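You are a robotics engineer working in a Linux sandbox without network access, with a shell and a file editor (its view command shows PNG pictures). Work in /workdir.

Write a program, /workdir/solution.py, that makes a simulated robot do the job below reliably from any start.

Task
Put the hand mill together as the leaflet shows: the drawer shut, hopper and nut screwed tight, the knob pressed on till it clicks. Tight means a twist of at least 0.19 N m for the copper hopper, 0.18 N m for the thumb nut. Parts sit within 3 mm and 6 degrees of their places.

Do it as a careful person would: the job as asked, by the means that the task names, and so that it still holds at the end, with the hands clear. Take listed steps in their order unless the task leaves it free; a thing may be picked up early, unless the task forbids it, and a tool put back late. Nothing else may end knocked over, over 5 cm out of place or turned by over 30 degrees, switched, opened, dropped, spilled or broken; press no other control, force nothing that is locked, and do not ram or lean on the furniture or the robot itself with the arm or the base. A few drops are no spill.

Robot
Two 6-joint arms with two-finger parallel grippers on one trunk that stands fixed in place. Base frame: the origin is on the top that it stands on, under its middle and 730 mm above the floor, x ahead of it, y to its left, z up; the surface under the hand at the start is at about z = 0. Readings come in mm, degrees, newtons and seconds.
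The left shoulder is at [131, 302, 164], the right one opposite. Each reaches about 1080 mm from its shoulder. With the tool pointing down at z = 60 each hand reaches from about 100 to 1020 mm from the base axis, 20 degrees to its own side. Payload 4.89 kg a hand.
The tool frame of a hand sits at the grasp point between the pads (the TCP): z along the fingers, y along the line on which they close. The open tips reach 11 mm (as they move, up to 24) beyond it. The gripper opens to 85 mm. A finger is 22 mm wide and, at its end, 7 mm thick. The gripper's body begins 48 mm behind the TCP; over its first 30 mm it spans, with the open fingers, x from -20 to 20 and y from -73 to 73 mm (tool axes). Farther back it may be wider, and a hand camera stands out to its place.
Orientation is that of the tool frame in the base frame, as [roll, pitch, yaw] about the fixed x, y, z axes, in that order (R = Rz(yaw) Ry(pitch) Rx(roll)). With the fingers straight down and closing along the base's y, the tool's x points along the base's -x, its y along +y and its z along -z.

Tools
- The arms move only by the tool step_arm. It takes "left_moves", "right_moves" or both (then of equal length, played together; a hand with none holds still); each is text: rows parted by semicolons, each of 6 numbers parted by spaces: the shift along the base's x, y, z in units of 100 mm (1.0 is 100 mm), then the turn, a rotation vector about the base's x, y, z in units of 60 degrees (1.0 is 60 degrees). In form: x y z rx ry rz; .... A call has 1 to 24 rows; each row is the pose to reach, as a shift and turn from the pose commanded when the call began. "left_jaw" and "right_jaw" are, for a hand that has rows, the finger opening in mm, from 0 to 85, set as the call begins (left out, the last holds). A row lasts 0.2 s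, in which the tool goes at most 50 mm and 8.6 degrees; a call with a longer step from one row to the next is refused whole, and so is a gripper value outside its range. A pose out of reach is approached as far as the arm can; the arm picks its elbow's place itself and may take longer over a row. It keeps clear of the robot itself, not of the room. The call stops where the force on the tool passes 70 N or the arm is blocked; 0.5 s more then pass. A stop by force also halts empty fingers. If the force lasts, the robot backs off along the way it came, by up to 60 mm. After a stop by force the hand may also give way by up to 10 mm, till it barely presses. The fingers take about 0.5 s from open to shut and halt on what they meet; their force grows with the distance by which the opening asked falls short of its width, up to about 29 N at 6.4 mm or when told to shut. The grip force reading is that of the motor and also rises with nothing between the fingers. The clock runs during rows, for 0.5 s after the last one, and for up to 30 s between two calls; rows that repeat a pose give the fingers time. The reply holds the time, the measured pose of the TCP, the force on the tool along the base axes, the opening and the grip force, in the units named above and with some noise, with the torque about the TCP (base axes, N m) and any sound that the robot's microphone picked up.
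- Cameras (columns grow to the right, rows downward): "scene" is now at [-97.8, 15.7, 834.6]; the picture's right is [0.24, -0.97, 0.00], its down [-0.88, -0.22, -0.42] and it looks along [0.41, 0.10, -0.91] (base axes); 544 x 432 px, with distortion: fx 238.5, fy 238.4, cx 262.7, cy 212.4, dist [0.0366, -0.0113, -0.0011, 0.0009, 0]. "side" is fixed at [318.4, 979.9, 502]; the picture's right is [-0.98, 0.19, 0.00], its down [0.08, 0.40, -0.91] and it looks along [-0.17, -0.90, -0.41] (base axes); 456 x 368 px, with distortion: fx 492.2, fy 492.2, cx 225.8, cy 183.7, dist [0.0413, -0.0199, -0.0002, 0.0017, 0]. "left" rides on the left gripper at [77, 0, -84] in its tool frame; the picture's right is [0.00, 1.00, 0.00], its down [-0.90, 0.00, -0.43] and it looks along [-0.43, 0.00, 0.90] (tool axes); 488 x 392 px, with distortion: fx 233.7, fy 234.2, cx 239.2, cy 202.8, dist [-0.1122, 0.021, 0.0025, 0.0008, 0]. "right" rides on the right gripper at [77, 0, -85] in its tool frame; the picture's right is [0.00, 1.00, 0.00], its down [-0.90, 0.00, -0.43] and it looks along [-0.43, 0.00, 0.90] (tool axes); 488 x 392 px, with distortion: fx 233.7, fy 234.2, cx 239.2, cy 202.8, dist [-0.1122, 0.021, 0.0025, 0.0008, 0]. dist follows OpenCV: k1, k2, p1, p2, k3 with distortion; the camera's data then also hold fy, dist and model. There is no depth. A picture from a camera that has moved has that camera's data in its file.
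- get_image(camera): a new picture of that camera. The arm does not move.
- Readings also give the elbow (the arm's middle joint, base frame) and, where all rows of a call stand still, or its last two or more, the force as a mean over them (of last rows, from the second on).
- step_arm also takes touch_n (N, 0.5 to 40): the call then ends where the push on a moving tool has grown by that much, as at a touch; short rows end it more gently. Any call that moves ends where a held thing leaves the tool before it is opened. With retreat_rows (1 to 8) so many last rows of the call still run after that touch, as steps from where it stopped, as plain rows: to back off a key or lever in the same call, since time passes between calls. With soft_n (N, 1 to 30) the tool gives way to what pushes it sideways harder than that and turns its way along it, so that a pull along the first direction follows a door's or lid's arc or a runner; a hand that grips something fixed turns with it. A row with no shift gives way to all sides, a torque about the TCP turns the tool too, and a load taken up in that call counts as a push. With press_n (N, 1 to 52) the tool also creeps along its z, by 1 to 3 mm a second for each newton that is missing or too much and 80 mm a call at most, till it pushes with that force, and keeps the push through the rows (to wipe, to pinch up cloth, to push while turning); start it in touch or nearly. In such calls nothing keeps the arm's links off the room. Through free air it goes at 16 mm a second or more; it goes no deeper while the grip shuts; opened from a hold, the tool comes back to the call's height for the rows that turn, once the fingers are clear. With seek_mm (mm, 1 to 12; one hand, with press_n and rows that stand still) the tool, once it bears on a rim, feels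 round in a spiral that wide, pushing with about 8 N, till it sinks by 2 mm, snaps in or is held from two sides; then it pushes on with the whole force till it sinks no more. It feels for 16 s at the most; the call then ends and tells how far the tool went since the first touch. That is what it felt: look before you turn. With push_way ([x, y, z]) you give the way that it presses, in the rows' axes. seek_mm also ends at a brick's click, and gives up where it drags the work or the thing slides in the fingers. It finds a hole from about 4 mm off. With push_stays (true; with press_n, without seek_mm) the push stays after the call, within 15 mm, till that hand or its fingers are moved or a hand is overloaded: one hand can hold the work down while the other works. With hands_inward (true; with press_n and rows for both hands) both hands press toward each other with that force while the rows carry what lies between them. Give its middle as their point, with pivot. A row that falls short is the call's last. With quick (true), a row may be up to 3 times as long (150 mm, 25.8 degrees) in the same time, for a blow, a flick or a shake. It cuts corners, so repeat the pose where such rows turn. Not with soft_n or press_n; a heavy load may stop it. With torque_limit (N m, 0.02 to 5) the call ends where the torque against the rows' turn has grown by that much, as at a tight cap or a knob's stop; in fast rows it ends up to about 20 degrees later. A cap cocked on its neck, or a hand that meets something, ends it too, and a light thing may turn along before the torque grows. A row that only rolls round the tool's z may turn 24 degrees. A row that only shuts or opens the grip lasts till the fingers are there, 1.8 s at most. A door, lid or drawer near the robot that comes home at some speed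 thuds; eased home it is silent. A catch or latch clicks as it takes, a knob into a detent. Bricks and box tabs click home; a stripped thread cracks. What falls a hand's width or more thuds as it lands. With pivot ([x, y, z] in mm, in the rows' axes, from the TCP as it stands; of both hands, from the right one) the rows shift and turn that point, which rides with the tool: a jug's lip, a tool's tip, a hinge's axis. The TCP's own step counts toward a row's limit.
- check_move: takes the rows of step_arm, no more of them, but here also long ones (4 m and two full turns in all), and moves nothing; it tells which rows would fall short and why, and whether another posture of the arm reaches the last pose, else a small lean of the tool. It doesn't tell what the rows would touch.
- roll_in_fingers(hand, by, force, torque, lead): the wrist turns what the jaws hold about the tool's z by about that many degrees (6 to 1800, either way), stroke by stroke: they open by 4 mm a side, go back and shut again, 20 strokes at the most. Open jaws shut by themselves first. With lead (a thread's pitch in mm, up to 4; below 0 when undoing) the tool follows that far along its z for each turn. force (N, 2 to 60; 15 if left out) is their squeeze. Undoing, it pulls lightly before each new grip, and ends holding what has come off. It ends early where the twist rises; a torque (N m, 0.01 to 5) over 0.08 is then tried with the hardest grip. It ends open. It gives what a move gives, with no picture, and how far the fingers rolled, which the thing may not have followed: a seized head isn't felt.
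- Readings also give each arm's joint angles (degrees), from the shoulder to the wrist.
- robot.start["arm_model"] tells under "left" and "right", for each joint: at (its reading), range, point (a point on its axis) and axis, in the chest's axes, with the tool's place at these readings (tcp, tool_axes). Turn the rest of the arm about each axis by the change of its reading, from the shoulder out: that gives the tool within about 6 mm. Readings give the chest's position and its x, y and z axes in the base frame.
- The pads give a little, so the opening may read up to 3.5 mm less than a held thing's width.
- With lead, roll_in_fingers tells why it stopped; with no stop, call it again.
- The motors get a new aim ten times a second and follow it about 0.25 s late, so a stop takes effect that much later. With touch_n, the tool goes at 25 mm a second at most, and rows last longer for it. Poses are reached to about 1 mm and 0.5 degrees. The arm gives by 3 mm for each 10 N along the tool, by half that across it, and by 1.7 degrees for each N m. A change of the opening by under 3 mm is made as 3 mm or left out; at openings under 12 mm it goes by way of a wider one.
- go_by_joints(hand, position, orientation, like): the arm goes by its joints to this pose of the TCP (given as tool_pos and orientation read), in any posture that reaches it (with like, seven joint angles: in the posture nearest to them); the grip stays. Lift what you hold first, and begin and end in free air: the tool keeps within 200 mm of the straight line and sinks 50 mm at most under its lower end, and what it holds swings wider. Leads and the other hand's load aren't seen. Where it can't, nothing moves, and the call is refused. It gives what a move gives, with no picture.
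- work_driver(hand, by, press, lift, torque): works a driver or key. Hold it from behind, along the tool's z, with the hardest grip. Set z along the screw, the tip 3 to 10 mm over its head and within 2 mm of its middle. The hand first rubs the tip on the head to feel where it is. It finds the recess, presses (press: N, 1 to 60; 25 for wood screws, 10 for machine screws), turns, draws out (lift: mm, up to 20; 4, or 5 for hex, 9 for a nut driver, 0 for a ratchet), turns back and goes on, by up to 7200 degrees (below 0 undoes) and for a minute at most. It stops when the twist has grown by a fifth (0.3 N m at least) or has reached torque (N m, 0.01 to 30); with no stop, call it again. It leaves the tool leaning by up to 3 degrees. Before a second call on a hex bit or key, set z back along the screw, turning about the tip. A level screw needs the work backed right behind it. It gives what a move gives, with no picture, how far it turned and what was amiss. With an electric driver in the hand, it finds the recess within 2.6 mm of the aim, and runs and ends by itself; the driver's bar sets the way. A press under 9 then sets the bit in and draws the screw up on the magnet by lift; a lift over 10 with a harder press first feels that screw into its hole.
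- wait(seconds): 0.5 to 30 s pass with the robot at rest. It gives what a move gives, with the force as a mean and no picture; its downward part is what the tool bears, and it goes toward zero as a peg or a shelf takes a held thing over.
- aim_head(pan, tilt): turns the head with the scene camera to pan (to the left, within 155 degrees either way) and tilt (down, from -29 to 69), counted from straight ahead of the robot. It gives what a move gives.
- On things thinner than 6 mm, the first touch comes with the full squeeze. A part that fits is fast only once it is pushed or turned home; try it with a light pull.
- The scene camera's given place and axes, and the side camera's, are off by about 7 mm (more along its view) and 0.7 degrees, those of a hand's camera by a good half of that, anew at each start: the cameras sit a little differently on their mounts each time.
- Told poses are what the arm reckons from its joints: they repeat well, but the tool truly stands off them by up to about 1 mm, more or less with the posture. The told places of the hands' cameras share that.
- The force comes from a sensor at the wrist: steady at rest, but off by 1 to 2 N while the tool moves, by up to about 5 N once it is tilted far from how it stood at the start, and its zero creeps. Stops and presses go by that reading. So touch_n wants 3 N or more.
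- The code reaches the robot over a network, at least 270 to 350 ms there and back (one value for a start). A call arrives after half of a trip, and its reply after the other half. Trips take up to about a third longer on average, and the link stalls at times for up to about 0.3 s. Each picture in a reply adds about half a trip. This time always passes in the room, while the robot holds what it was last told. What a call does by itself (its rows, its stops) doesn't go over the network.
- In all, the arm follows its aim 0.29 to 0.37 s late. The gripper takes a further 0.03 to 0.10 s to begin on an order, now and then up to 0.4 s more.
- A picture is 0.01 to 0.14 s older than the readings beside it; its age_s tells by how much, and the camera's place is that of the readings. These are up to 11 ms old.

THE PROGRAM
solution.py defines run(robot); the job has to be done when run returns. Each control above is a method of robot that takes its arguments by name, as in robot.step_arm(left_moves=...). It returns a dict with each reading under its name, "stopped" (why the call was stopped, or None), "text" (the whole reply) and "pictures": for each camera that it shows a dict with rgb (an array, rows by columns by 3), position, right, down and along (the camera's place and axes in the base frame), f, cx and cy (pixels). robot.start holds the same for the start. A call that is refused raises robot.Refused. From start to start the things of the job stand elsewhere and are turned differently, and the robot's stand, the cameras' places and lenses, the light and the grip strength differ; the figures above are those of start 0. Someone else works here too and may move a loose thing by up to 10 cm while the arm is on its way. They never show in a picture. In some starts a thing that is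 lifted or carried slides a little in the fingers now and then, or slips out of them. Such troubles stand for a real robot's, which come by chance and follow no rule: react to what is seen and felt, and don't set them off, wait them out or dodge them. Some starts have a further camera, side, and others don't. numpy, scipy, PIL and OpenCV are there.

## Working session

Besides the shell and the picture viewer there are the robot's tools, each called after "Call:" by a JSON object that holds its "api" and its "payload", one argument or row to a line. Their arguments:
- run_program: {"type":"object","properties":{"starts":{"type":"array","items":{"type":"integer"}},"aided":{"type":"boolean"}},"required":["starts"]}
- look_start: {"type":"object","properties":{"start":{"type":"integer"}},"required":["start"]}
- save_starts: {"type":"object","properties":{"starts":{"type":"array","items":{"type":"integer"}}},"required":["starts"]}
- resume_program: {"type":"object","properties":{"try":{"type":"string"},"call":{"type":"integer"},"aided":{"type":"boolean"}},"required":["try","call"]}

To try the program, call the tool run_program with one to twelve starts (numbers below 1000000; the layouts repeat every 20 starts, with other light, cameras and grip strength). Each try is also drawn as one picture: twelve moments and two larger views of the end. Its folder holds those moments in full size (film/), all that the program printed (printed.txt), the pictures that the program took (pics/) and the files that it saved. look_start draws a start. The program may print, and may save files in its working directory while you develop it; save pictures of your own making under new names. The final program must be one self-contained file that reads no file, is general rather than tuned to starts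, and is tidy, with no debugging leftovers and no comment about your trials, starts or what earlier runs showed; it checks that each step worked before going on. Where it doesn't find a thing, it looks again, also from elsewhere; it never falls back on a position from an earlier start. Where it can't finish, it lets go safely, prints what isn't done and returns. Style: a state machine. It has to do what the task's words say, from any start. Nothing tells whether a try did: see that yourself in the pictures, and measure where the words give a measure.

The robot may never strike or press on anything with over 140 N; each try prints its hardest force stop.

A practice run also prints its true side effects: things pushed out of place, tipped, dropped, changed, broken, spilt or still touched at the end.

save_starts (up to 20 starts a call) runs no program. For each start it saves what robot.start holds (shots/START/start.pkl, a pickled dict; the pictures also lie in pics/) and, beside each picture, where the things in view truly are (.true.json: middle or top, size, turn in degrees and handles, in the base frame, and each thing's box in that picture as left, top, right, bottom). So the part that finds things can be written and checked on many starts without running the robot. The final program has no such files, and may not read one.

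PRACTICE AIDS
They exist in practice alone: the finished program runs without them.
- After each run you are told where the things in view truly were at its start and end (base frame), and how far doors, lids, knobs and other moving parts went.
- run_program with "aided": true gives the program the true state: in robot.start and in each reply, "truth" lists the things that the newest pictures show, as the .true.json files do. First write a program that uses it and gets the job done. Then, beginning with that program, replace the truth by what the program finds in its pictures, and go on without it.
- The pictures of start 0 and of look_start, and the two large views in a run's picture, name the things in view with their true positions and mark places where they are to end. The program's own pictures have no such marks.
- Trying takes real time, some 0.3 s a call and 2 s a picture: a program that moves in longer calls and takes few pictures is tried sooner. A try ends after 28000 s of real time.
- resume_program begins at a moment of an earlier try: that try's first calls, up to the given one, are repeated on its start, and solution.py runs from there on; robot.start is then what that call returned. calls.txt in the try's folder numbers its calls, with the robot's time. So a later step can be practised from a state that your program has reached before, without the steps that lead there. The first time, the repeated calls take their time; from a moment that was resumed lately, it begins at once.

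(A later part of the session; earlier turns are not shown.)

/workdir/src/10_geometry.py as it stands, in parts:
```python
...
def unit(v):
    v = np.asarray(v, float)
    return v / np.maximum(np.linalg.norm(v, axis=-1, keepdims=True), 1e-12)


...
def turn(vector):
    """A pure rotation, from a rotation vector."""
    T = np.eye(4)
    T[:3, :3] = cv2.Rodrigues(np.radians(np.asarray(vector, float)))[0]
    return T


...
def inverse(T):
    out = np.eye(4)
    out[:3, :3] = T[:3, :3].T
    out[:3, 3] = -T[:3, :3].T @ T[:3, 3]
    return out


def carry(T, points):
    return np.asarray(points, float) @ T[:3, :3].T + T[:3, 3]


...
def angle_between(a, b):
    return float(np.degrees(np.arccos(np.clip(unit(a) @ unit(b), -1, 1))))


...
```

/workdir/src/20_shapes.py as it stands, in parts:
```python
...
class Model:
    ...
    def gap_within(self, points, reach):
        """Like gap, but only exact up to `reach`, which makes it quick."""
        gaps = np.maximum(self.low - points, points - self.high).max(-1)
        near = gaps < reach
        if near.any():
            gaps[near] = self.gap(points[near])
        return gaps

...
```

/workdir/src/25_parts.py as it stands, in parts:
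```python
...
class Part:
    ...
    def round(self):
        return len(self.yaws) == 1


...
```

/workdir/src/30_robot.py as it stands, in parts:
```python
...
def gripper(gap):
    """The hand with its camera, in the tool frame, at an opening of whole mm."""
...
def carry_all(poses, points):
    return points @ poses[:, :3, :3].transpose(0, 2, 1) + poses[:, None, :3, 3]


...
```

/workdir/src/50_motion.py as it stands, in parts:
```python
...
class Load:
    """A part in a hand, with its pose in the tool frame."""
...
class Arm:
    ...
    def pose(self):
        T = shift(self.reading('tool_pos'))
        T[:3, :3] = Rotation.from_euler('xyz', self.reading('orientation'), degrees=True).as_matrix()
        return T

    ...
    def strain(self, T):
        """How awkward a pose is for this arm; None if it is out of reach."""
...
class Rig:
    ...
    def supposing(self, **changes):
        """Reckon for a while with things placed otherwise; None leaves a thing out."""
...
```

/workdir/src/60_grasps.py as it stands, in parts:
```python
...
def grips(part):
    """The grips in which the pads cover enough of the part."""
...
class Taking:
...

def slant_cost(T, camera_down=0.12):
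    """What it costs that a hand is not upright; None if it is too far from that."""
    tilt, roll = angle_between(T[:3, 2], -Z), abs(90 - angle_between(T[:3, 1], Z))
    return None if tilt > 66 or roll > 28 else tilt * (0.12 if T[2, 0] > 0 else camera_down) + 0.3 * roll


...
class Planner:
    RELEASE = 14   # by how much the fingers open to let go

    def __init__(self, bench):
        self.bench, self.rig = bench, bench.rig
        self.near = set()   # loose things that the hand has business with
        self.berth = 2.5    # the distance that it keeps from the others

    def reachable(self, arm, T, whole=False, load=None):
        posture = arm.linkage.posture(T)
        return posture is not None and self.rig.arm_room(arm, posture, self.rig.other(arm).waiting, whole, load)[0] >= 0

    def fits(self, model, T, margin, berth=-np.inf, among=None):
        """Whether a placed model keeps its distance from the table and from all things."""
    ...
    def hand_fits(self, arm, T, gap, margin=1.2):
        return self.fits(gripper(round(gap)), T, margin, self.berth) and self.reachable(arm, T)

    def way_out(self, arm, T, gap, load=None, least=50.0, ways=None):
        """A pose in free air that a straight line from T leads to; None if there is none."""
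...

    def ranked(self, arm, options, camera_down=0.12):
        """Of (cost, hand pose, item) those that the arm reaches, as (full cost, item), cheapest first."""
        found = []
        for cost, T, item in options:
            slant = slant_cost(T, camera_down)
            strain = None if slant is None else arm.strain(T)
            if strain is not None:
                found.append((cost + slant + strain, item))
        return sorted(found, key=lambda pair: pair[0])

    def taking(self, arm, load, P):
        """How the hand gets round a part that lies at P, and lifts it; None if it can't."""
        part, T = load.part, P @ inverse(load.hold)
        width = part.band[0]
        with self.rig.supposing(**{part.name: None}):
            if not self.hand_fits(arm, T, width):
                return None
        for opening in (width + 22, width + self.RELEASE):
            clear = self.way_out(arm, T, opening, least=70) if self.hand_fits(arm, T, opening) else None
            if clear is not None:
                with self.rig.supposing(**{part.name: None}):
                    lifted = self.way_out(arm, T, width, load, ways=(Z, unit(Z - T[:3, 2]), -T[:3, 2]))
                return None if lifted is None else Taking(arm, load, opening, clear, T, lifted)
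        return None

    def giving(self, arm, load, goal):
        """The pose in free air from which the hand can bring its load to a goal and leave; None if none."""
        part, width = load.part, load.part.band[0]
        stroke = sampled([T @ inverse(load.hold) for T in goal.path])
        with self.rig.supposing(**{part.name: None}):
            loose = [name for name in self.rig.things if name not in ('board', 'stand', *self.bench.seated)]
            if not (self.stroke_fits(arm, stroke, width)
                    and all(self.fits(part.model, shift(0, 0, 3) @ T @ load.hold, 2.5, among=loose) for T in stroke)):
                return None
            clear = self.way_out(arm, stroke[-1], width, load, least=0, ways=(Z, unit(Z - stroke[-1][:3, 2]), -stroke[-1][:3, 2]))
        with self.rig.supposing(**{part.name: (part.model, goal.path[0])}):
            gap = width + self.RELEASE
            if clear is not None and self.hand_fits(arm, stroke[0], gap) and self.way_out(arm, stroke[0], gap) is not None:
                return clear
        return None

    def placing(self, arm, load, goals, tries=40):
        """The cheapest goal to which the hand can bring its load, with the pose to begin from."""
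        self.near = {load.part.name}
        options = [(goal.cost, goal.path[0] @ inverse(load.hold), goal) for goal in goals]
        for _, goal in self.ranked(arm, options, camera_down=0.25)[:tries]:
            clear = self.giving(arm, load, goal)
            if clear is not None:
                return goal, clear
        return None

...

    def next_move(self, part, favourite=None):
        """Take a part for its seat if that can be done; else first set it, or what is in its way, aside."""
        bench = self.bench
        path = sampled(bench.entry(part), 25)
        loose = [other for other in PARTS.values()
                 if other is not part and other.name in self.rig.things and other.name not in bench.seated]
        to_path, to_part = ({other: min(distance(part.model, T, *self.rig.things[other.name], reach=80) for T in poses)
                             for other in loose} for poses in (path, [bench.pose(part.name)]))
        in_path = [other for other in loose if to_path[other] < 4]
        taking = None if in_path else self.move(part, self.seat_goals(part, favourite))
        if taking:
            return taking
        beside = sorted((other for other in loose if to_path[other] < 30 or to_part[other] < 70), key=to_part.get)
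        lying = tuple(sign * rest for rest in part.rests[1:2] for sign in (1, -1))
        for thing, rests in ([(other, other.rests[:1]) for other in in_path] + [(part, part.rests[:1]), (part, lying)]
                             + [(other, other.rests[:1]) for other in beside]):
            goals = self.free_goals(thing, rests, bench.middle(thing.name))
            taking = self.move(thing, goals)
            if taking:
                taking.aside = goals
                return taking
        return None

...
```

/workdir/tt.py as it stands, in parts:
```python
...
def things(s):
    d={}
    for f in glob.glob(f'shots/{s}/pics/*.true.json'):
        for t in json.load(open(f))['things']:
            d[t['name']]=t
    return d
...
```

```bash
cd /workdir; python3 - <<'EOF'
s=open('src/60_grasps.py').read()
a=s.index("    def ranked("); b=s.index("    def taking(")
s=s[:a]+'''    def ranked(self, arm, part, options, camera_down):
        """Of (cost, hand poses, item), the items that a quick test doesn't rule out, cheapest first."""
        options = [(cost + slant, poses, item) for cost, poses, item in options
                   if (slant := slant_cost(poses[0], camera_down)) is not None]
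        if not options:
            return []
        poses = np.array([poses for _, poses, _ in options])
        hand = np.vstack([gripper(round(part.band[0] + more)).hull[more % 3::23] for more in (0, self.RELEASE)])
        points = carry_all(poses.reshape(-1, 4, 4), hand).reshape(len(options), -1, 3)
        free = points[..., 2].min(1) > 1
        for name, (model, T) in self.rig.things.items():
            if name != part.name and free.any():
                free[free] = model.gap_within(carry(inverse(T), points[free]), 1).min(1) >= 1
        found = [(cost + strain, item) for cost, poses, item in itertools.compress(options, free)
                 if (strain := arm.strain(poses[0])) is not None and all(self.reachable(arm, T) for T in poses)]
        return [item for _, item in sorted(found, key=lambda pair: pair[0])]

'''+s[b:]
a=s.index("    def placing("); b=s.index("    def next_move(")
s=s[:a]+'''    def goals_for(self, arm, load, goals):
        options = [(goal.cost, [T @ inverse(load.hold) for T in goal.path[::2]], goal) for goal in goals]
        return self.ranked(arm, load.part, options, camera_down=2.0)

    def placing(self, arm, load, goals):
        """The cheapest goal to which the hand can bring its load, with the pose to begin from; None if none."""
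        self.near = {load.part.name}
        for goal in self.goals_for(arm, load, goals)[:12]:
            clear = self.giving(arm, load, goal)
            if clear is not None:
                return goal, clear
        return None

    def move(self, part, goals):
        """The cheapest way to take a part such that it can be brought to one of the goals; None if none."""
        P, self.near = self.bench.pose(part.name), {part.name}
        starts = [P @ turn(Z * spin) for spin in range(0, 360 if part.round else 1, 15)]
        offers, cramped = [], None
        for grip in grips(part):
            takes, gives = ([cost for T in poses if (cost := slant_cost(T @ grip.pose, down)) is not None]
                            for poses, down in ((starts, 1.0), ([goal.path[0] for goal in goals[::5]], 2.0)))
            if takes and gives:
                offers += [(grip.cost + min(takes) + min(gives) + max(P[1, 3] * arm.side + 50, 0) / 40, arm, grip)
                           for arm in self.rig.arms]
        for cost, arm, grip in sorted(offers, key=lambda offer: offer[0]):
            if cramped and cost > cramped[0] + 3:
                break
            load = Load(part, inverse(grip.pose))
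            spins = self.ranked(arm, part, [(0, [S @ grip.pose], S) for S in starts], camera_down=1.0)
            if not spins or not self.placing(arm, load, goals):
                continue
            roomy = next(filter(None, (self.taking(arm, load, S, berth=6.0) for S in spins[:10])), None)
            if roomy:
                return roomy
            narrow = cramped or next(filter(None, (self.taking(arm, load, S, self.berth) for S in spins[:10])), None)
            cramped = cramped or narrow and (cost, narrow)
        return cramped and cramped[1]

'''+s[b:]
a=s.index("    def taking("); b=s.index("    def giving(")
s=s[:a]+'''    def taking(self, arm, load, P, berth):
        """How the hand gets round a part that lies at P, and lifts it; None if it can't."""
        part, T = load.part, P @ inverse(load.hold)
        width, without = part.band[0], {part.name: None}
        for opening in (width + 22, width + self.RELEASE):
            if self.fits(gripper(round(opening)), T, 1.2, berth):
                with self.rig.supposing(**without):
                    lifted = self.way_out(arm, T, width, load, ways=upward(T)) if self.hand_fits(arm, T, width) else None
                clear = None if lifted is None else self.way_out(arm, T, opening, least=70)
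                if clear is not None:
                    return Taking(arm, load, opening, clear, T, lifted)
        return None

'''+s[b:]
s=s.replace("ways=(Z, unit(Z - stroke[-1][:3, 2]), -stroke[-1][:3, 2]))","ways=upward(stroke[-1]))")
s=s.replace('''def slant_cost(T, camera_down=0.12):
    """What it costs that a hand is not upright; None if it is too far from that."""
    tilt, roll = angle_between(T[:3, 2], -Z), abs(90 - angle_between(T[:3, 1], Z))
    return None if tilt > 66 or roll > 28 else tilt * (0.12 if T[2, 0] > 0 else camera_down) + 0.3 * roll
''','''def slant_cost(T, camera_down):
    """What it costs that a hand is not upright, `camera_down` times as much if its camera sinks; None if too much."""
    tilt, roll = np.degrees(np.arccos(np.clip(-T[2, 2], -1, 1))), np.degrees(np.arcsin(min(abs(T[2, 1]), 1)))
    if tilt > 66 or roll > 28:
        return None
    return (tilt / 16 + (tilt / 25) ** 2) * (1 if T[2, 0] > 0 else camera_down) + 0.3 * roll


def upward(T):
    """The ways in which a hand may lift its load, best first."""
    return Z, unit(Z - T[:3, 2]), -T[:3, 2]
''')
s=s.replace('''        self.berth = 2.5    # the distance that it keeps from the others
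''','').replace('''    RELEASE = 14   # by how much the fingers open to let go
''','''    RELEASE = 14   # by how much the fingers open to let go
    BERTH = 2.5    # the least distance of a hand from things that it has no business with
''').replace("self.berth","self.BERTH").replace("# loose things that the hand has business with","# the loose things that the hand has business with")
open('src/60_grasps.py','w').write(s)
EOF
cd dev; export OMP_NUM_THREADS=1 OPENBLAS_NUM_THREADS=1
timeout 550 python3 dry.py start21 start14 start20 start22 start23 start24 >o1 2>&1 & timeout 550 python3 dry.py start25 start26 start27 start28 start30 >o2 2>&1; wait; cat o1 o2 | grep -v "^{"
```

```text
start21 dra l 0>0|[r]|spi l -37>60|rin l 30>30 t9|hop l 0>0|[r]|lid r 0>0|col r 54>10|dir 60|cra r 0>0|nut r 0>0|[l]|[r]|kno(aside) r 23>1|kno r -31>50|[r]|bru r 30>30
start14 dra l 0>0|[r]|spi(aside) r 43>43|spi l -37>60|rin l 30>30 t9|hop l 0>0|[r]|lid r 0>0|bru(aside) r 20>20|collar FAILED t24|dir 60|kno(aside) r 0>0|crank FAILED|nut r -31>20|[r]|[r]|kno r 0>0|[r]|bru r 60>60 t6
start20 dra l 0>0|[l]|spi l 20>20|rin l 7>30|hop l 0>0|[l]|lid r 0>0|col r 29>-10|dir 60|crank FAILED|nut r 0>0|[r]|[l]|kno r 51>-30|[l]|bru r 30>30
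start22 col(aside) r 0>0|dra l 0>0|[r]|spi l -47>50|rin l 30>30 t9|hop l 0>0|[r]|lid r 15>-10|col r 0>0|dir 60|cra r 0>0|nut r 0>0|[l]|[r]|kno(aside) r 7>1|kno r -25>60|[r]|bru r 30>30
start23 dra l 0>0|[l]|spi l 20>20|rin l 30>30 t7|hop l 0>0|[l]|lid r 0>0|col r 18>-30|dir 60|cra r 0>0|nut r 0>0|[l]|[l]|kno r 0>0|[l]|bru r 30>30
start24 dra l 0>0|[l]|spi l 0>0|rin l 30>30 t8|hop l 21>0|[l]|lid r 0>0|col r 0>0|dir 60|cra l 10>10|nut r 0>0|[l]|[l]|kno(aside) r 7>1|kno r -25>60|[r]|bru r 30>30
start25 dra l 0>0|[r]|spi(aside) l 8>3|spi r -37>60|rin l 30>30 t9|hop l 0>0|[r]|lid r 0>0|col r 0>0|dir 60|cra r 0>0|nut(aside) l -40>50|nut l -30>60|[l]|[r]|kno r 0>0|[r]|bru l 30>30
start26 dra l 0>0|[l]|spi l 0>0|rin l 30>30 t7|hop l 0>0|[l]|lid r 0>0|col r 0>0|dir 60|cra r 0>0|nut(aside) r -33>60|nut r -30>60|[l]|[l]|kno r 0>0|[r]|bru r 30>30
start27 kno(aside) l 0>0|dra l 0>0|[l]|spi l 30>30|rin l 30>30 t7|hop l 0>0|[l]|lid r 0>0|col r -33>10|dir 60|cra r 0>0|bru(aside) r 10>10|nut FAILED|[l]|[l] t27|kno r 0>0|[r]|bru r 30>30
start28 lid(aside) r 0>0|nut(aside) r 0>0|dra l 0>0|[r]|spi l 0>0|rin l 30>30 t7|hop l 0>0|[l]|lid r 0>0|col r -27>20|dir 60|cra l 0>0|nut r 0>0|[l]|[l]|kno r 0>0|[l]|bru r 30>30
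start30 dra l 0>0|[l]|spi l 0>0|rin l 30>30 t9|hop l 0>0|[r]|lid r 0>0|col r -18>30|dir 60|cra r 0>0|nut r 10>10|[l]|[r]|kno r -33>50|[r]|bru r 30>30
```

```bash
cd /workdir; wc -l src/* dev/*.py
```

```text
   101 src/10_geometry.py
     5 src/15_stuff.py
   200 src/20_shapes.py
    75 src/25_parts.py
   148 src/30_robot.py
   244 src/40_vision.py
   258 src/45_search.py
   251 src/50_motion.py
   288 src/55_bench.py
   316 src/60_grasps.py
   317 src/70_hands.py
   215 src/80_job.py
    65 dev/aid.py
    41 dev/ba.py
    68 dev/base.py
     4 dev/build.py
     2 dev/const9.py
    12 dev/data.py
    42 dev/dry.py
    35 dev/exp.py
    27 dev/fake.py
    14 dev/geo.py
    21 dev/load.py
    21 dev/mont.py
    33 dev/shapefit.py
    22 dev/t1.py
    11 dev/t10.py
    20 dev/t11.py
    10 dev/t12.py
     8 dev/t13.py
    28 dev/t14.py
    30 dev/t15.py
    21 dev/t16.py
    16 dev/t17.py
    17 dev/t18.py
    16 dev/t19.py
    17 dev/t1b.py
     4 dev/t2.py
    31 dev/t20.py
    16 dev/t21.py
     8 dev/t22.py
    31 dev/t3.py
    31 dev/t4.py
    12 dev/t5.py
    15 dev/t6.py
    13 dev/t7.py
    10 dev/t8.py
    20 dev/t9.py
  3210 total
```

```bash
cd /workdir; cat src/10_* src/15_* src/20_* src/25_*
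```

```text
import contextlib
import copy
import enum
import functools
import itertools
from dataclasses import dataclass

import cv2
import numpy as np
from scipy import ndimage
from scipy.spatial.transform import Rotation

# ======================================================================================
# Geometry. Lengths are in mm, angles in degrees, poses are 4 x 4 matrices.
# ======================================================================================

X, Y, Z = np.eye(3)


def unit(v):
    v = np.asarray(v, float)
    return v / np.maximum(np.linalg.norm(v, axis=-1, keepdims=True), 1e-12)


def norm(v):
    return float(np.linalg.norm(v))


def shift(x, y=None, z=None):
    """A pure translation, from a vector or from three numbers."""
    T = np.eye(4)
    T[:3, 3] = x if y is None else (x, y, z)
    return T


def turn(vector):
    """A pure rotation, from a rotation vector."""
    T = np.eye(4)
    T[:3, :3] = cv2.Rodrigues(np.radians(np.asarray(vector, float)))[0]
    return T


def turn_about(point, vector):
    return shift(point) @ turn(vector) @ shift(-np.asarray(point, float))


def turn_vector(T):
    return np.degrees(Rotation.from_matrix(T[:3, :3]).as_rotvec())


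def frame(origin, z, x):
    """The pose with this z axis whose x axis lies nearest to x."""
    z = unit(z)
    y = np.cross(z, x)
    y = unit(y if norm(y) > 1e-6 else np.cross(z, np.roll(z, 1) + 0.1))
    T = shift(origin)
    T[:3, :3] = np.column_stack([np.cross(y, z), y, z])
    return T


def inverse(T):
    out = np.eye(4)
    out[:3, :3] = T[:3, :3].T
    out[:3, 3] = -T[:3, :3].T @ T[:3, 3]
    return out


def carry(T, points):
    return np.asarray(points, float) @ T[:3, :3].T + T[:3, 3]


def place_of(T):
    return T[:3, 3].copy()


def heading(degrees):
    return np.array([np.cos(np.radians(degrees)), np.sin(np.radians(degrees)), 0.0])


def bearing(v):
    return float(np.degrees(np.arctan2(v[1], v[0])))


def angle_between(a, b):
    return float(np.degrees(np.arccos(np.clip(unit(a) @ unit(b), -1, 1))))


def wrapped(angle, period=360.0):
    return (angle + period / 2) % period - period / 2


def blend(A, B, share):
    """The pose that lies this share of the way from A to B."""
    T = turn(turn_vector(B @ inverse(A)) * share) @ A
    T[:3, 3] = A[:3, 3] + (B[:3, 3] - A[:3, 3]) * share
    return T


def apart(A, B, point=np.zeros(3)):
    """How far two poses of a thing differ: at one of its points, and in angle."""
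    return norm(carry(A, point) - carry(B, point)), norm(turn_vector(A @ inverse(B)))
# Materials, as (warmth, lightness, hue). Warmth is (red - blue) / (red + blue); hue tells where green lies between them.
BRASS, COPPER, RED = (0.64, 0.5, 0.68), (0.57, 0.3, 0.32), (0.54, 0.3, 0.08)
WALNUT, BEECH, BRISTLE = (0.42, 0.3, 0.37), (0.38, 0.5, 0.53), (0.2, 0.12, 0.4)
BLACK, CERAMIC, STEEL = (0.0, 0.08, 0.5), (0.03, 0.8, 0.5), (0.02, 0.45, 0.5)
PAPER, BLUE, BACKDROP = (0.02, 0.85, 0.5), (-0.08, 0.55, 0.3), (0.02, 0.5, 0.5)
# ======================================================================================
# Solids. Each gives its edges as seen from an eye, meets rays and tells distances.
# ======================================================================================

class Solid:
    """Base of the primitives: `at` is its pose in the model, `stuff` its material."""

    def __init__(self, stuff, at):
        self.stuff = stuff
        self.at = np.eye(4) if at is None else at
        self.back = inverse(self.at)

    def moved(self, T):
        other = copy.copy(self)
        Solid.__init__(other, self.stuff, T @ self.at)
        return other

    def edges(self, eye, spacing):
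        """Points, tangents, outward directions and 'is an outline' of the edges facing the eye."""
        eye = carry(self.back, eye)
        points, tangents, first, second = self.creases(spacing)
        sight = unit(eye - points)
        a, b = (sight * first).sum(1), (sight * second).sum(1)
        keep = np.maximum(a, b) > 0.02
        found = [(points[keep], tangents[keep], unit(first + second)[keep], np.minimum(a, b)[keep] < 0.02)]
        points, tangents, outward, outline = map(np.concatenate, zip(*found, *self.limbs(eye, spacing)))
        R = self.at[:3, :3]
        return carry(self.at, points), tangents @ R.T, outward @ R.T, outline

    def limbs(self, eye, spacing):
        return []

    def depth(self, eye, rays):
        """How far each ray goes before it meets the solid; infinite where it misses."""
        with np.errstate(divide='ignore', invalid='ignore'):
            return self.own_depth(carry(self.back, eye), rays @ self.at[:3, :3])

    def gap(self, points):
        """Distance of points from the surface, negative inside."""
        return self.own_gap(carry(self.back, points))


class Box(Solid):
    def __init__(self, stuff, xs, ys, zs, at=None):
        super().__init__(stuff, at)
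        self.low, self.high = np.array([xs, ys, zs], float).T
        self.cache = {}

    def creases(self, spacing):
        if spacing not in self.cache:
            rows, ends, axes = [], (self.low, self.high), np.eye(3)
            for k, i, j in itertools.product(range(3), (0, 1), (0, 1)):
                a, b = (k + 1) % 3, (k + 2) % 3
                length = self.high[k] - self.low[k]
                n = max(1, round(length / spacing))
                start = axes[a] * ends[i][a] + axes[b] * ends[j][b] + axes[k] * self.low[k]
                points = start + np.outer((np.arange(n) + 0.5) / n * length, axes[k])
                rows.append([points] + [np.tile(v, (n, 1)) for v in
                                        (axes[k], axes[a] * (2 * i - 1), axes[b] * (2 * j - 1))])
            self.cache[spacing] = [np.concatenate(column) for column in zip(*rows)]
        return self.cache[spacing]

    def own_depth(self, eye, rays):
        a, b = (self.low - eye) / rays, (self.high - eye) / rays
        enter, leave = np.minimum(a, b).max(1), np.maximum(a, b).min(1)
        return np.where((enter <= leave) & (enter > 0), enter, np.inf)

    def own_gap(self, points):
        out = np.maximum(self.low - points, points - self.high)
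        return np.linalg.norm(np.maximum(out, 0), axis=-1) + np.minimum(out.max(-1), 0)


class Lathe(Solid):
    """A solid of revolution about z. Its closed profile of (r, z) runs anticlockwise."""

    def __init__(self, stuff, profile, at=None):
        super().__init__(stuff, at)
        self.a = np.array(profile, float)
        self.d = np.roll(self.a, -1, 0) - self.a
        self.normal = unit(self.d[:, ::-1] * (1, -1))
        self.real = (self.a[:, 0] > 0) | (self.d[:, 0] != 0)
        self.cache = {}

    def creases(self, spacing):
        if spacing not in self.cache:
            rows = []
            for (r, z), after, before in zip(self.a, self.normal, np.roll(self.normal, 1, 0)):
                if r > 0:
                    n = max(8, round(2 * np.pi * r / spacing))
                    phi = (np.arange(n) + 0.5) * 2 * np.pi / n
                    out = np.column_stack([np.cos(phi), np.sin(phi), np.zeros(n)])
                    rows.append([out * r + Z * z, np.cross(Z, out),
                                 out * before[0] + Z * before[1], out * after[0] + Z * after[1]])
            self.cache[spacing] = [np.concatenate(column) for column in zip(*rows)]
        return self.cache[spacing]

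    def limbs(self, eye, spacing):
        reach, phi, found = np.hypot(eye[0], eye[1]) + 1e-9, bearing(eye), []
        for (r, z), (dr, dz), (nr, nz) in zip(self.a, self.d, self.normal):
            cosine = (r * nr - (eye[2] - z) * nz) / (reach * nr) if nr > 0.01 else 1
            if abs(cosine) < 1:
                n = max(1, round(np.hypot(dr, dz) / spacing))
                s = (np.arange(n)[:, None] + 0.5) / n
                for side in (-1, 1):
                    out = heading(phi + side * np.degrees(np.arccos(cosine)))
                    found.append((out * (r + s * dr) + Z * (z + s * dz), np.tile(unit(out * dr + Z * dz), (n, 1)),
                                  np.tile(out * nr + Z * nz, (n, 1)), np.ones(n, bool)))
        return found

    def own_depth(self, eye, rays):
        (r, z), (dr, dz) = self.a[self.real].T, self.d[self.real].T
        flat, up = dz == 0, rays[:, 2:]
        aa, ab, bb = (rays[:, :2] ** 2).sum(1)[:, None], rays[:, :2] @ eye[:2, None], eye[:2] @ eye[:2]
        t = (z[flat] - eye[2]) / up
        s = (np.sqrt(aa * t * t + 2 * ab * t + bb) - r[flat]) / dr[flat]
        hits = [np.where((s >= 0) & (s <= 1) & (t > 0), t, np.inf)]
        r, z, dr, dz = r[~flat], z[~flat], dr[~flat], dz[~flat]
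        c, m = r + dr / dz * (eye[2] - z), dr / dz * up
        A, B = aa - m * m, ab - c * m
        root = np.sqrt(B * B - A * (bb - c * c))
        for t in ((-B - root) / A, (-B + root) / A):
            s = (eye[2] + t * up - z) / dz
            hits.append(np.where((s >= 0) & (s <= 1) & (t > 0), t, np.inf))
        return np.hstack(hits).min(1)

    def own_gap(self, points):
        a, d = self.a[self.real], self.d[self.real]
        r, z = np.hypot(points[..., :1], points[..., 1:2]) - a[:, 0], points[..., 2:] - a[:, 1]
        s = np.clip((r * d[:, 0] + z * d[:, 1]) / (d ** 2).sum(1), 0, 1)
        distance = np.hypot(r - s * d[:, 0], z - s * d[:, 1]).min(-1)
        crossed = ((z < 0) != (z < d[:, 1])) & ((r * d[:, 1] - z * d[:, 0]) * d[:, 1] < 0)
        return np.where(crossed.sum(-1) % 2 == 1, -distance, distance)


def rod(stuff, radius, z0, z1, at=None):
    return Lathe(stuff, [(0, z0), (radius, z0), (radius, z1), (0, z1)], at)


def tube(stuff, inner, outer, z0, z1, at=None):
    return Lathe(stuff, [(inner, z0), (outer, z0), (outer, z1), (inner, z1)], at)


class Model:
    """A rigid thing made of solids."""

    def __init__(self, *solids):
        self.solids = solids
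        self.stuffs = np.array([s.stuff for s in solids] + [BACKDROP])
        creases = [carry(s.at, s.creases(3)[0]) for s in solids]
        self.main_stuff = max(zip(map(len, creases), (s.stuff for s in solids)))[1]
        self.hull = np.concatenate(creases)
        self.low, self.high = self.hull.min(0), self.hull.max(0)
        self.middle = (self.low + self.high) / 2
        self.radius = np.linalg.norm(self.hull - self.middle, axis=1).max()

    def gap_within(self, points, reach):
        """Like gap, but only exact up to `reach`, which makes it quick."""
        gaps = np.maximum(self.low - points, points - self.high).max(-1)
        near = gaps < reach
        if near.any():
            gaps[near] = self.gap(points[near])
        return gaps

    def cast(self, eye, rays):
        """Depth of each ray, and the number of the solid that it meets (-1 for none)."""
        depths = np.array([s.depth(eye, rays) for s in self.solids])
        nearest = depths.min(0)
        return nearest, np.where(np.isfinite(nearest), depths.argmin(0), -1)

    def gap(self, points):
        return np.min([s.gap(points) for s in self.solids], axis=0)

    def contour(self, eye, spacing):
        """Visible edge points with tangents, outward directions, weights and both sides' stuffs."""
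        points, tangents, outward, outline = map(np.concatenate, zip(*(s.edges(eye, spacing) for s in self.solids)))
        sight = points - eye
        distance = np.linalg.norm(sight, axis=1)
        across = unit(np.cross(sight, tangents))
        across *= np.where((across * outward).sum(1) < 0, -1, 1)[:, None]
        (inner, own), (outer, behind) = (self.cast(eye, unit(sight + side * 0.25 * across)) for side in (-1, 1))
        seen = (own >= 0) & (inner > distance - np.where(outline, 15, 3.5)) & (outer > distance - 1.5)
        step = outer > inner + 2.5
        inside, outside = self.stuffs[own], self.stuffs[behind]
        unlike = (inside != outside).any(1)
        kept = seen & np.where(outline, step | unlike, ~step & (unlike | (self.gap(points + 0.3 * outward) > 0.1)))
        weight = np.where(unlike, 1.0, np.where(outline, 0.5, 0.2))
        return [a[kept] for a in (points, tangents, across, weight, inside, outside)]


def joined(*placed):
    """One model from (model, pose) pairs."""
    return Model(*(solid.moved(T) for model, T in placed for solid in model.solids))


def distance(a, A, b, B, reach=15.0):
    """The least distance between two placed models, up to `reach`."""
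    if norm(carry(A, a.middle) - carry(B, b.middle)) > a.radius + b.radius + reach:
        return reach
    T = inverse(B) @ A
    return min(b.gap_within(carry(T, a.hull), reach).min(), a.gap_within(carry(inverse(T), b.hull), reach).min(), reach)
# ======================================================================================
# The things on the table. A part's frame has its origin under its axis, and z up as in the mill.
# ======================================================================================

BOARD_TOP = 12.0
BOARD = Model(Box(BLUE, (-130, 130), (-310, 310), (0, BOARD_TOP)))
LEAFLET = Model(Box(PAPER, (0, 2), (-210, 210), (0, 297), shift(0, 0, 6) @ turn(30 * Y)))   # origin: under its foot
EASEL = Model(Box(PAPER, (0, 120), (-210, 210), (-8, 299), shift(0, 0, 6) @ turn(30 * Y)))   # with what props it up

SOCKET = np.array([66.0, -30.0, 12.0])
STAND = Model(Box(BLACK, (-79, 79), (-99, 69), (0, 12)), Box(WALNUT, (-49.4, 49.4), (-49.6, 51.3), (46.3, 61.7)),
              Box(WALNUT, (-47.7, -29.3), (-49.8, 49.8), (12, 46.3)),
              Box(WALNUT, (29.3, 47.7), (-49.8, 49.8), (12, 46.3)),
              Box(WALNUT, (-29.3, 29.3), (45, 49.8), (12, 46.3)),
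              tube(BLACK, 16.5, 31.8, 61.7, 68), tube(BRASS, 23, 26, 68, 75.5),
              tube(BLACK, 7.75, 11.4, 0, 21, shift(SOCKET)))
DRAWER = Model(Box(BEECH, (-26.5, -23.8), (-36.2, 55), (0, 31.8)), Box(BEECH, (23.8, 26.5), (-36.2, 55), (0, 31.8)),
               Box(BEECH, (-23.8, 23.8), (52.3, 55), (0, 31.8)), Box(BEECH, (-23.8, 23.8), (-36.2, 52.3), (0, 3)),
               Box(BEECH, (-30.2, 30.2), (-41.7, -36.2), (0, 34.4)),
               Lathe(BRASS, [(0, 0), (4, 0), (4, 6), (7.4, 6), (7.4, 20), (0, 20)], shift(0, -41.7, 17.6) @ turn(90 * X)))
SPINDLE = Model(Lathe(STEEL, [(0, 0), (15.9, 0), (15.9, 3.4), (6.1, 27.2), (6.1, 80), (4.3, 80), (4.3, 98),
                              (2.8, 98), (2.8, 110), (0, 110)]))
RING = Model(tube(CERAMIC, 17, 22.5, 0, 24))
HOPPER = Model(tube(COPPER, 26.4, 29, 0, 60))
LID = Model(Lathe(WALNUT, [(6.5, 0), (25.8, 0), (25.8, 6), (28.8, 6), (28.8, 17.8), (6.5, 17.8)]))
COLLAR = Model(tube(BRASS, 5.3, 15.9, 0, 9.5))
CRANK_PIN = np.array([80.0, 0.0, 9.0])
CRANK = Model(Box(RED, (-11, -4), (-11, 11), (0, 9)), Box(RED, (4, 11), (-11, 11), (0, 9)),
              Box(RED, (-4, 4), (-11, -4), (0, 9)), Box(RED, (-4, 4), (4, 11), (0, 9)),
              Box(RED, (11, 87), (-7, 7), (0, 9)), rod(STEEL, 3, 0, 12, shift(CRANK_PIN)))
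NUT = Model(Lathe(BRASS, [(0, 11), (3.3, 11), (3.3, 0), (13, 0), (13, 13), (8, 16.5), (0, 16.5)]))
KNOB = Model(Lathe(BEECH, [(0, 13), (3.3, 13), (3.3, 0), (10.5, 0), (10.5, 13), (13.5, 17), (14, 27), (8, 31.5), (0, 31.5)]))
BRUSH = Model(rod(BEECH, 6.9, 0, 49.5), rod(STEEL, 7.1, 49.5, 57.8),
              Lathe(BRISTLE, [(0, 57.8), (7, 57.8), (9.2, 75), (0, 75)]))


@dataclass(frozen=True, eq=False)
class Part:
    name: str
    model: Model
    seat: tuple        # where it belongs, in the stand's frame
    entry: tuple       # from the seat to where it is let go, to the mouth of its fit, and to free air
    band: tuple        # the pads meet it at this width, between these heights
    holds: tuple       # points of its middle plane to take it by
    rests: tuple       # the turns in which it can lie on a flat top, upright first
    yaws: tuple = (0,)   # the hand's turns in which it is gripped; a round part needs but one
    blind: bool = False  # only a blind hole tells its underside from its top

    @property
    def round(self):
        return len(self.yaws) == 1


def about_y(*angles):
    return tuple(Y * angle for angle in angles)


def heights(*zs):
    return tuple(Z * z for z in zs)


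# In the order of the leaflet.
PARTS = {part.name: part for part in (
    Part('drawer', DRAWER, (0, -13.6, 12), tuple(np.array([(0, -41, 0.8), (0, -98, 0.8), (0, -98, 20)])),
         (53, 0, 31.8), ((0, -20, 18),), (Y * 0, Y * 90, Y * -90, X * -90, Y * 180), yaws=(90, 270)),
    Part('spindle', SPINDLE, (0, 0, 62), heights(0, 16, 26), (12.2, 28, 80), heights(62, 50), about_y(0, 97)),
    Part('ring', RING, (0, 0, 68), heights(0, 11, 114), (45, 0, 24), heights(18, 13), about_y(0, 90)),
    Part('hopper', HOPPER, (0, 0, 68), heights(6, 11, 114), (58, 0, 60), heights(52, 40), about_y(0, 90)),
    Part('lid', LID, (0, 0, 122), heights(0, 52, 62), (57.6, 6, 17.8), heights(13), about_y(0, 90, 180)),
    Part('collar', COLLAR, (0, 0, 142), heights(0, 32, 42), (31.8, 0, 9.5), heights(5.5), about_y(0, 90)),
    Part('crank', CRANK, (0, 0, 151.5), heights(0, 23, 33), (22, 0, 9), heights(5.5),
         (X * 0, X * 90, X * -90, X * 180), yaws=(0, 180)),
    Part('nut', NUT, (0, 0, 160.5), heights(6, 14, 30), (26, 0, 13), heights(7), about_y(0, 90, 180), blind=True),
    Part('knob', KNOB, (80, 0, 160.5), heights(0, 15, 32), (28, 17, 27), heights(22), about_y(0, 81, 180)),
    Part('brush', BRUSH, tuple(SOCKET), heights(0, 24, 34), (13.8, 0, 57), heights(44, 36), about_y(0, 88)))}
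```

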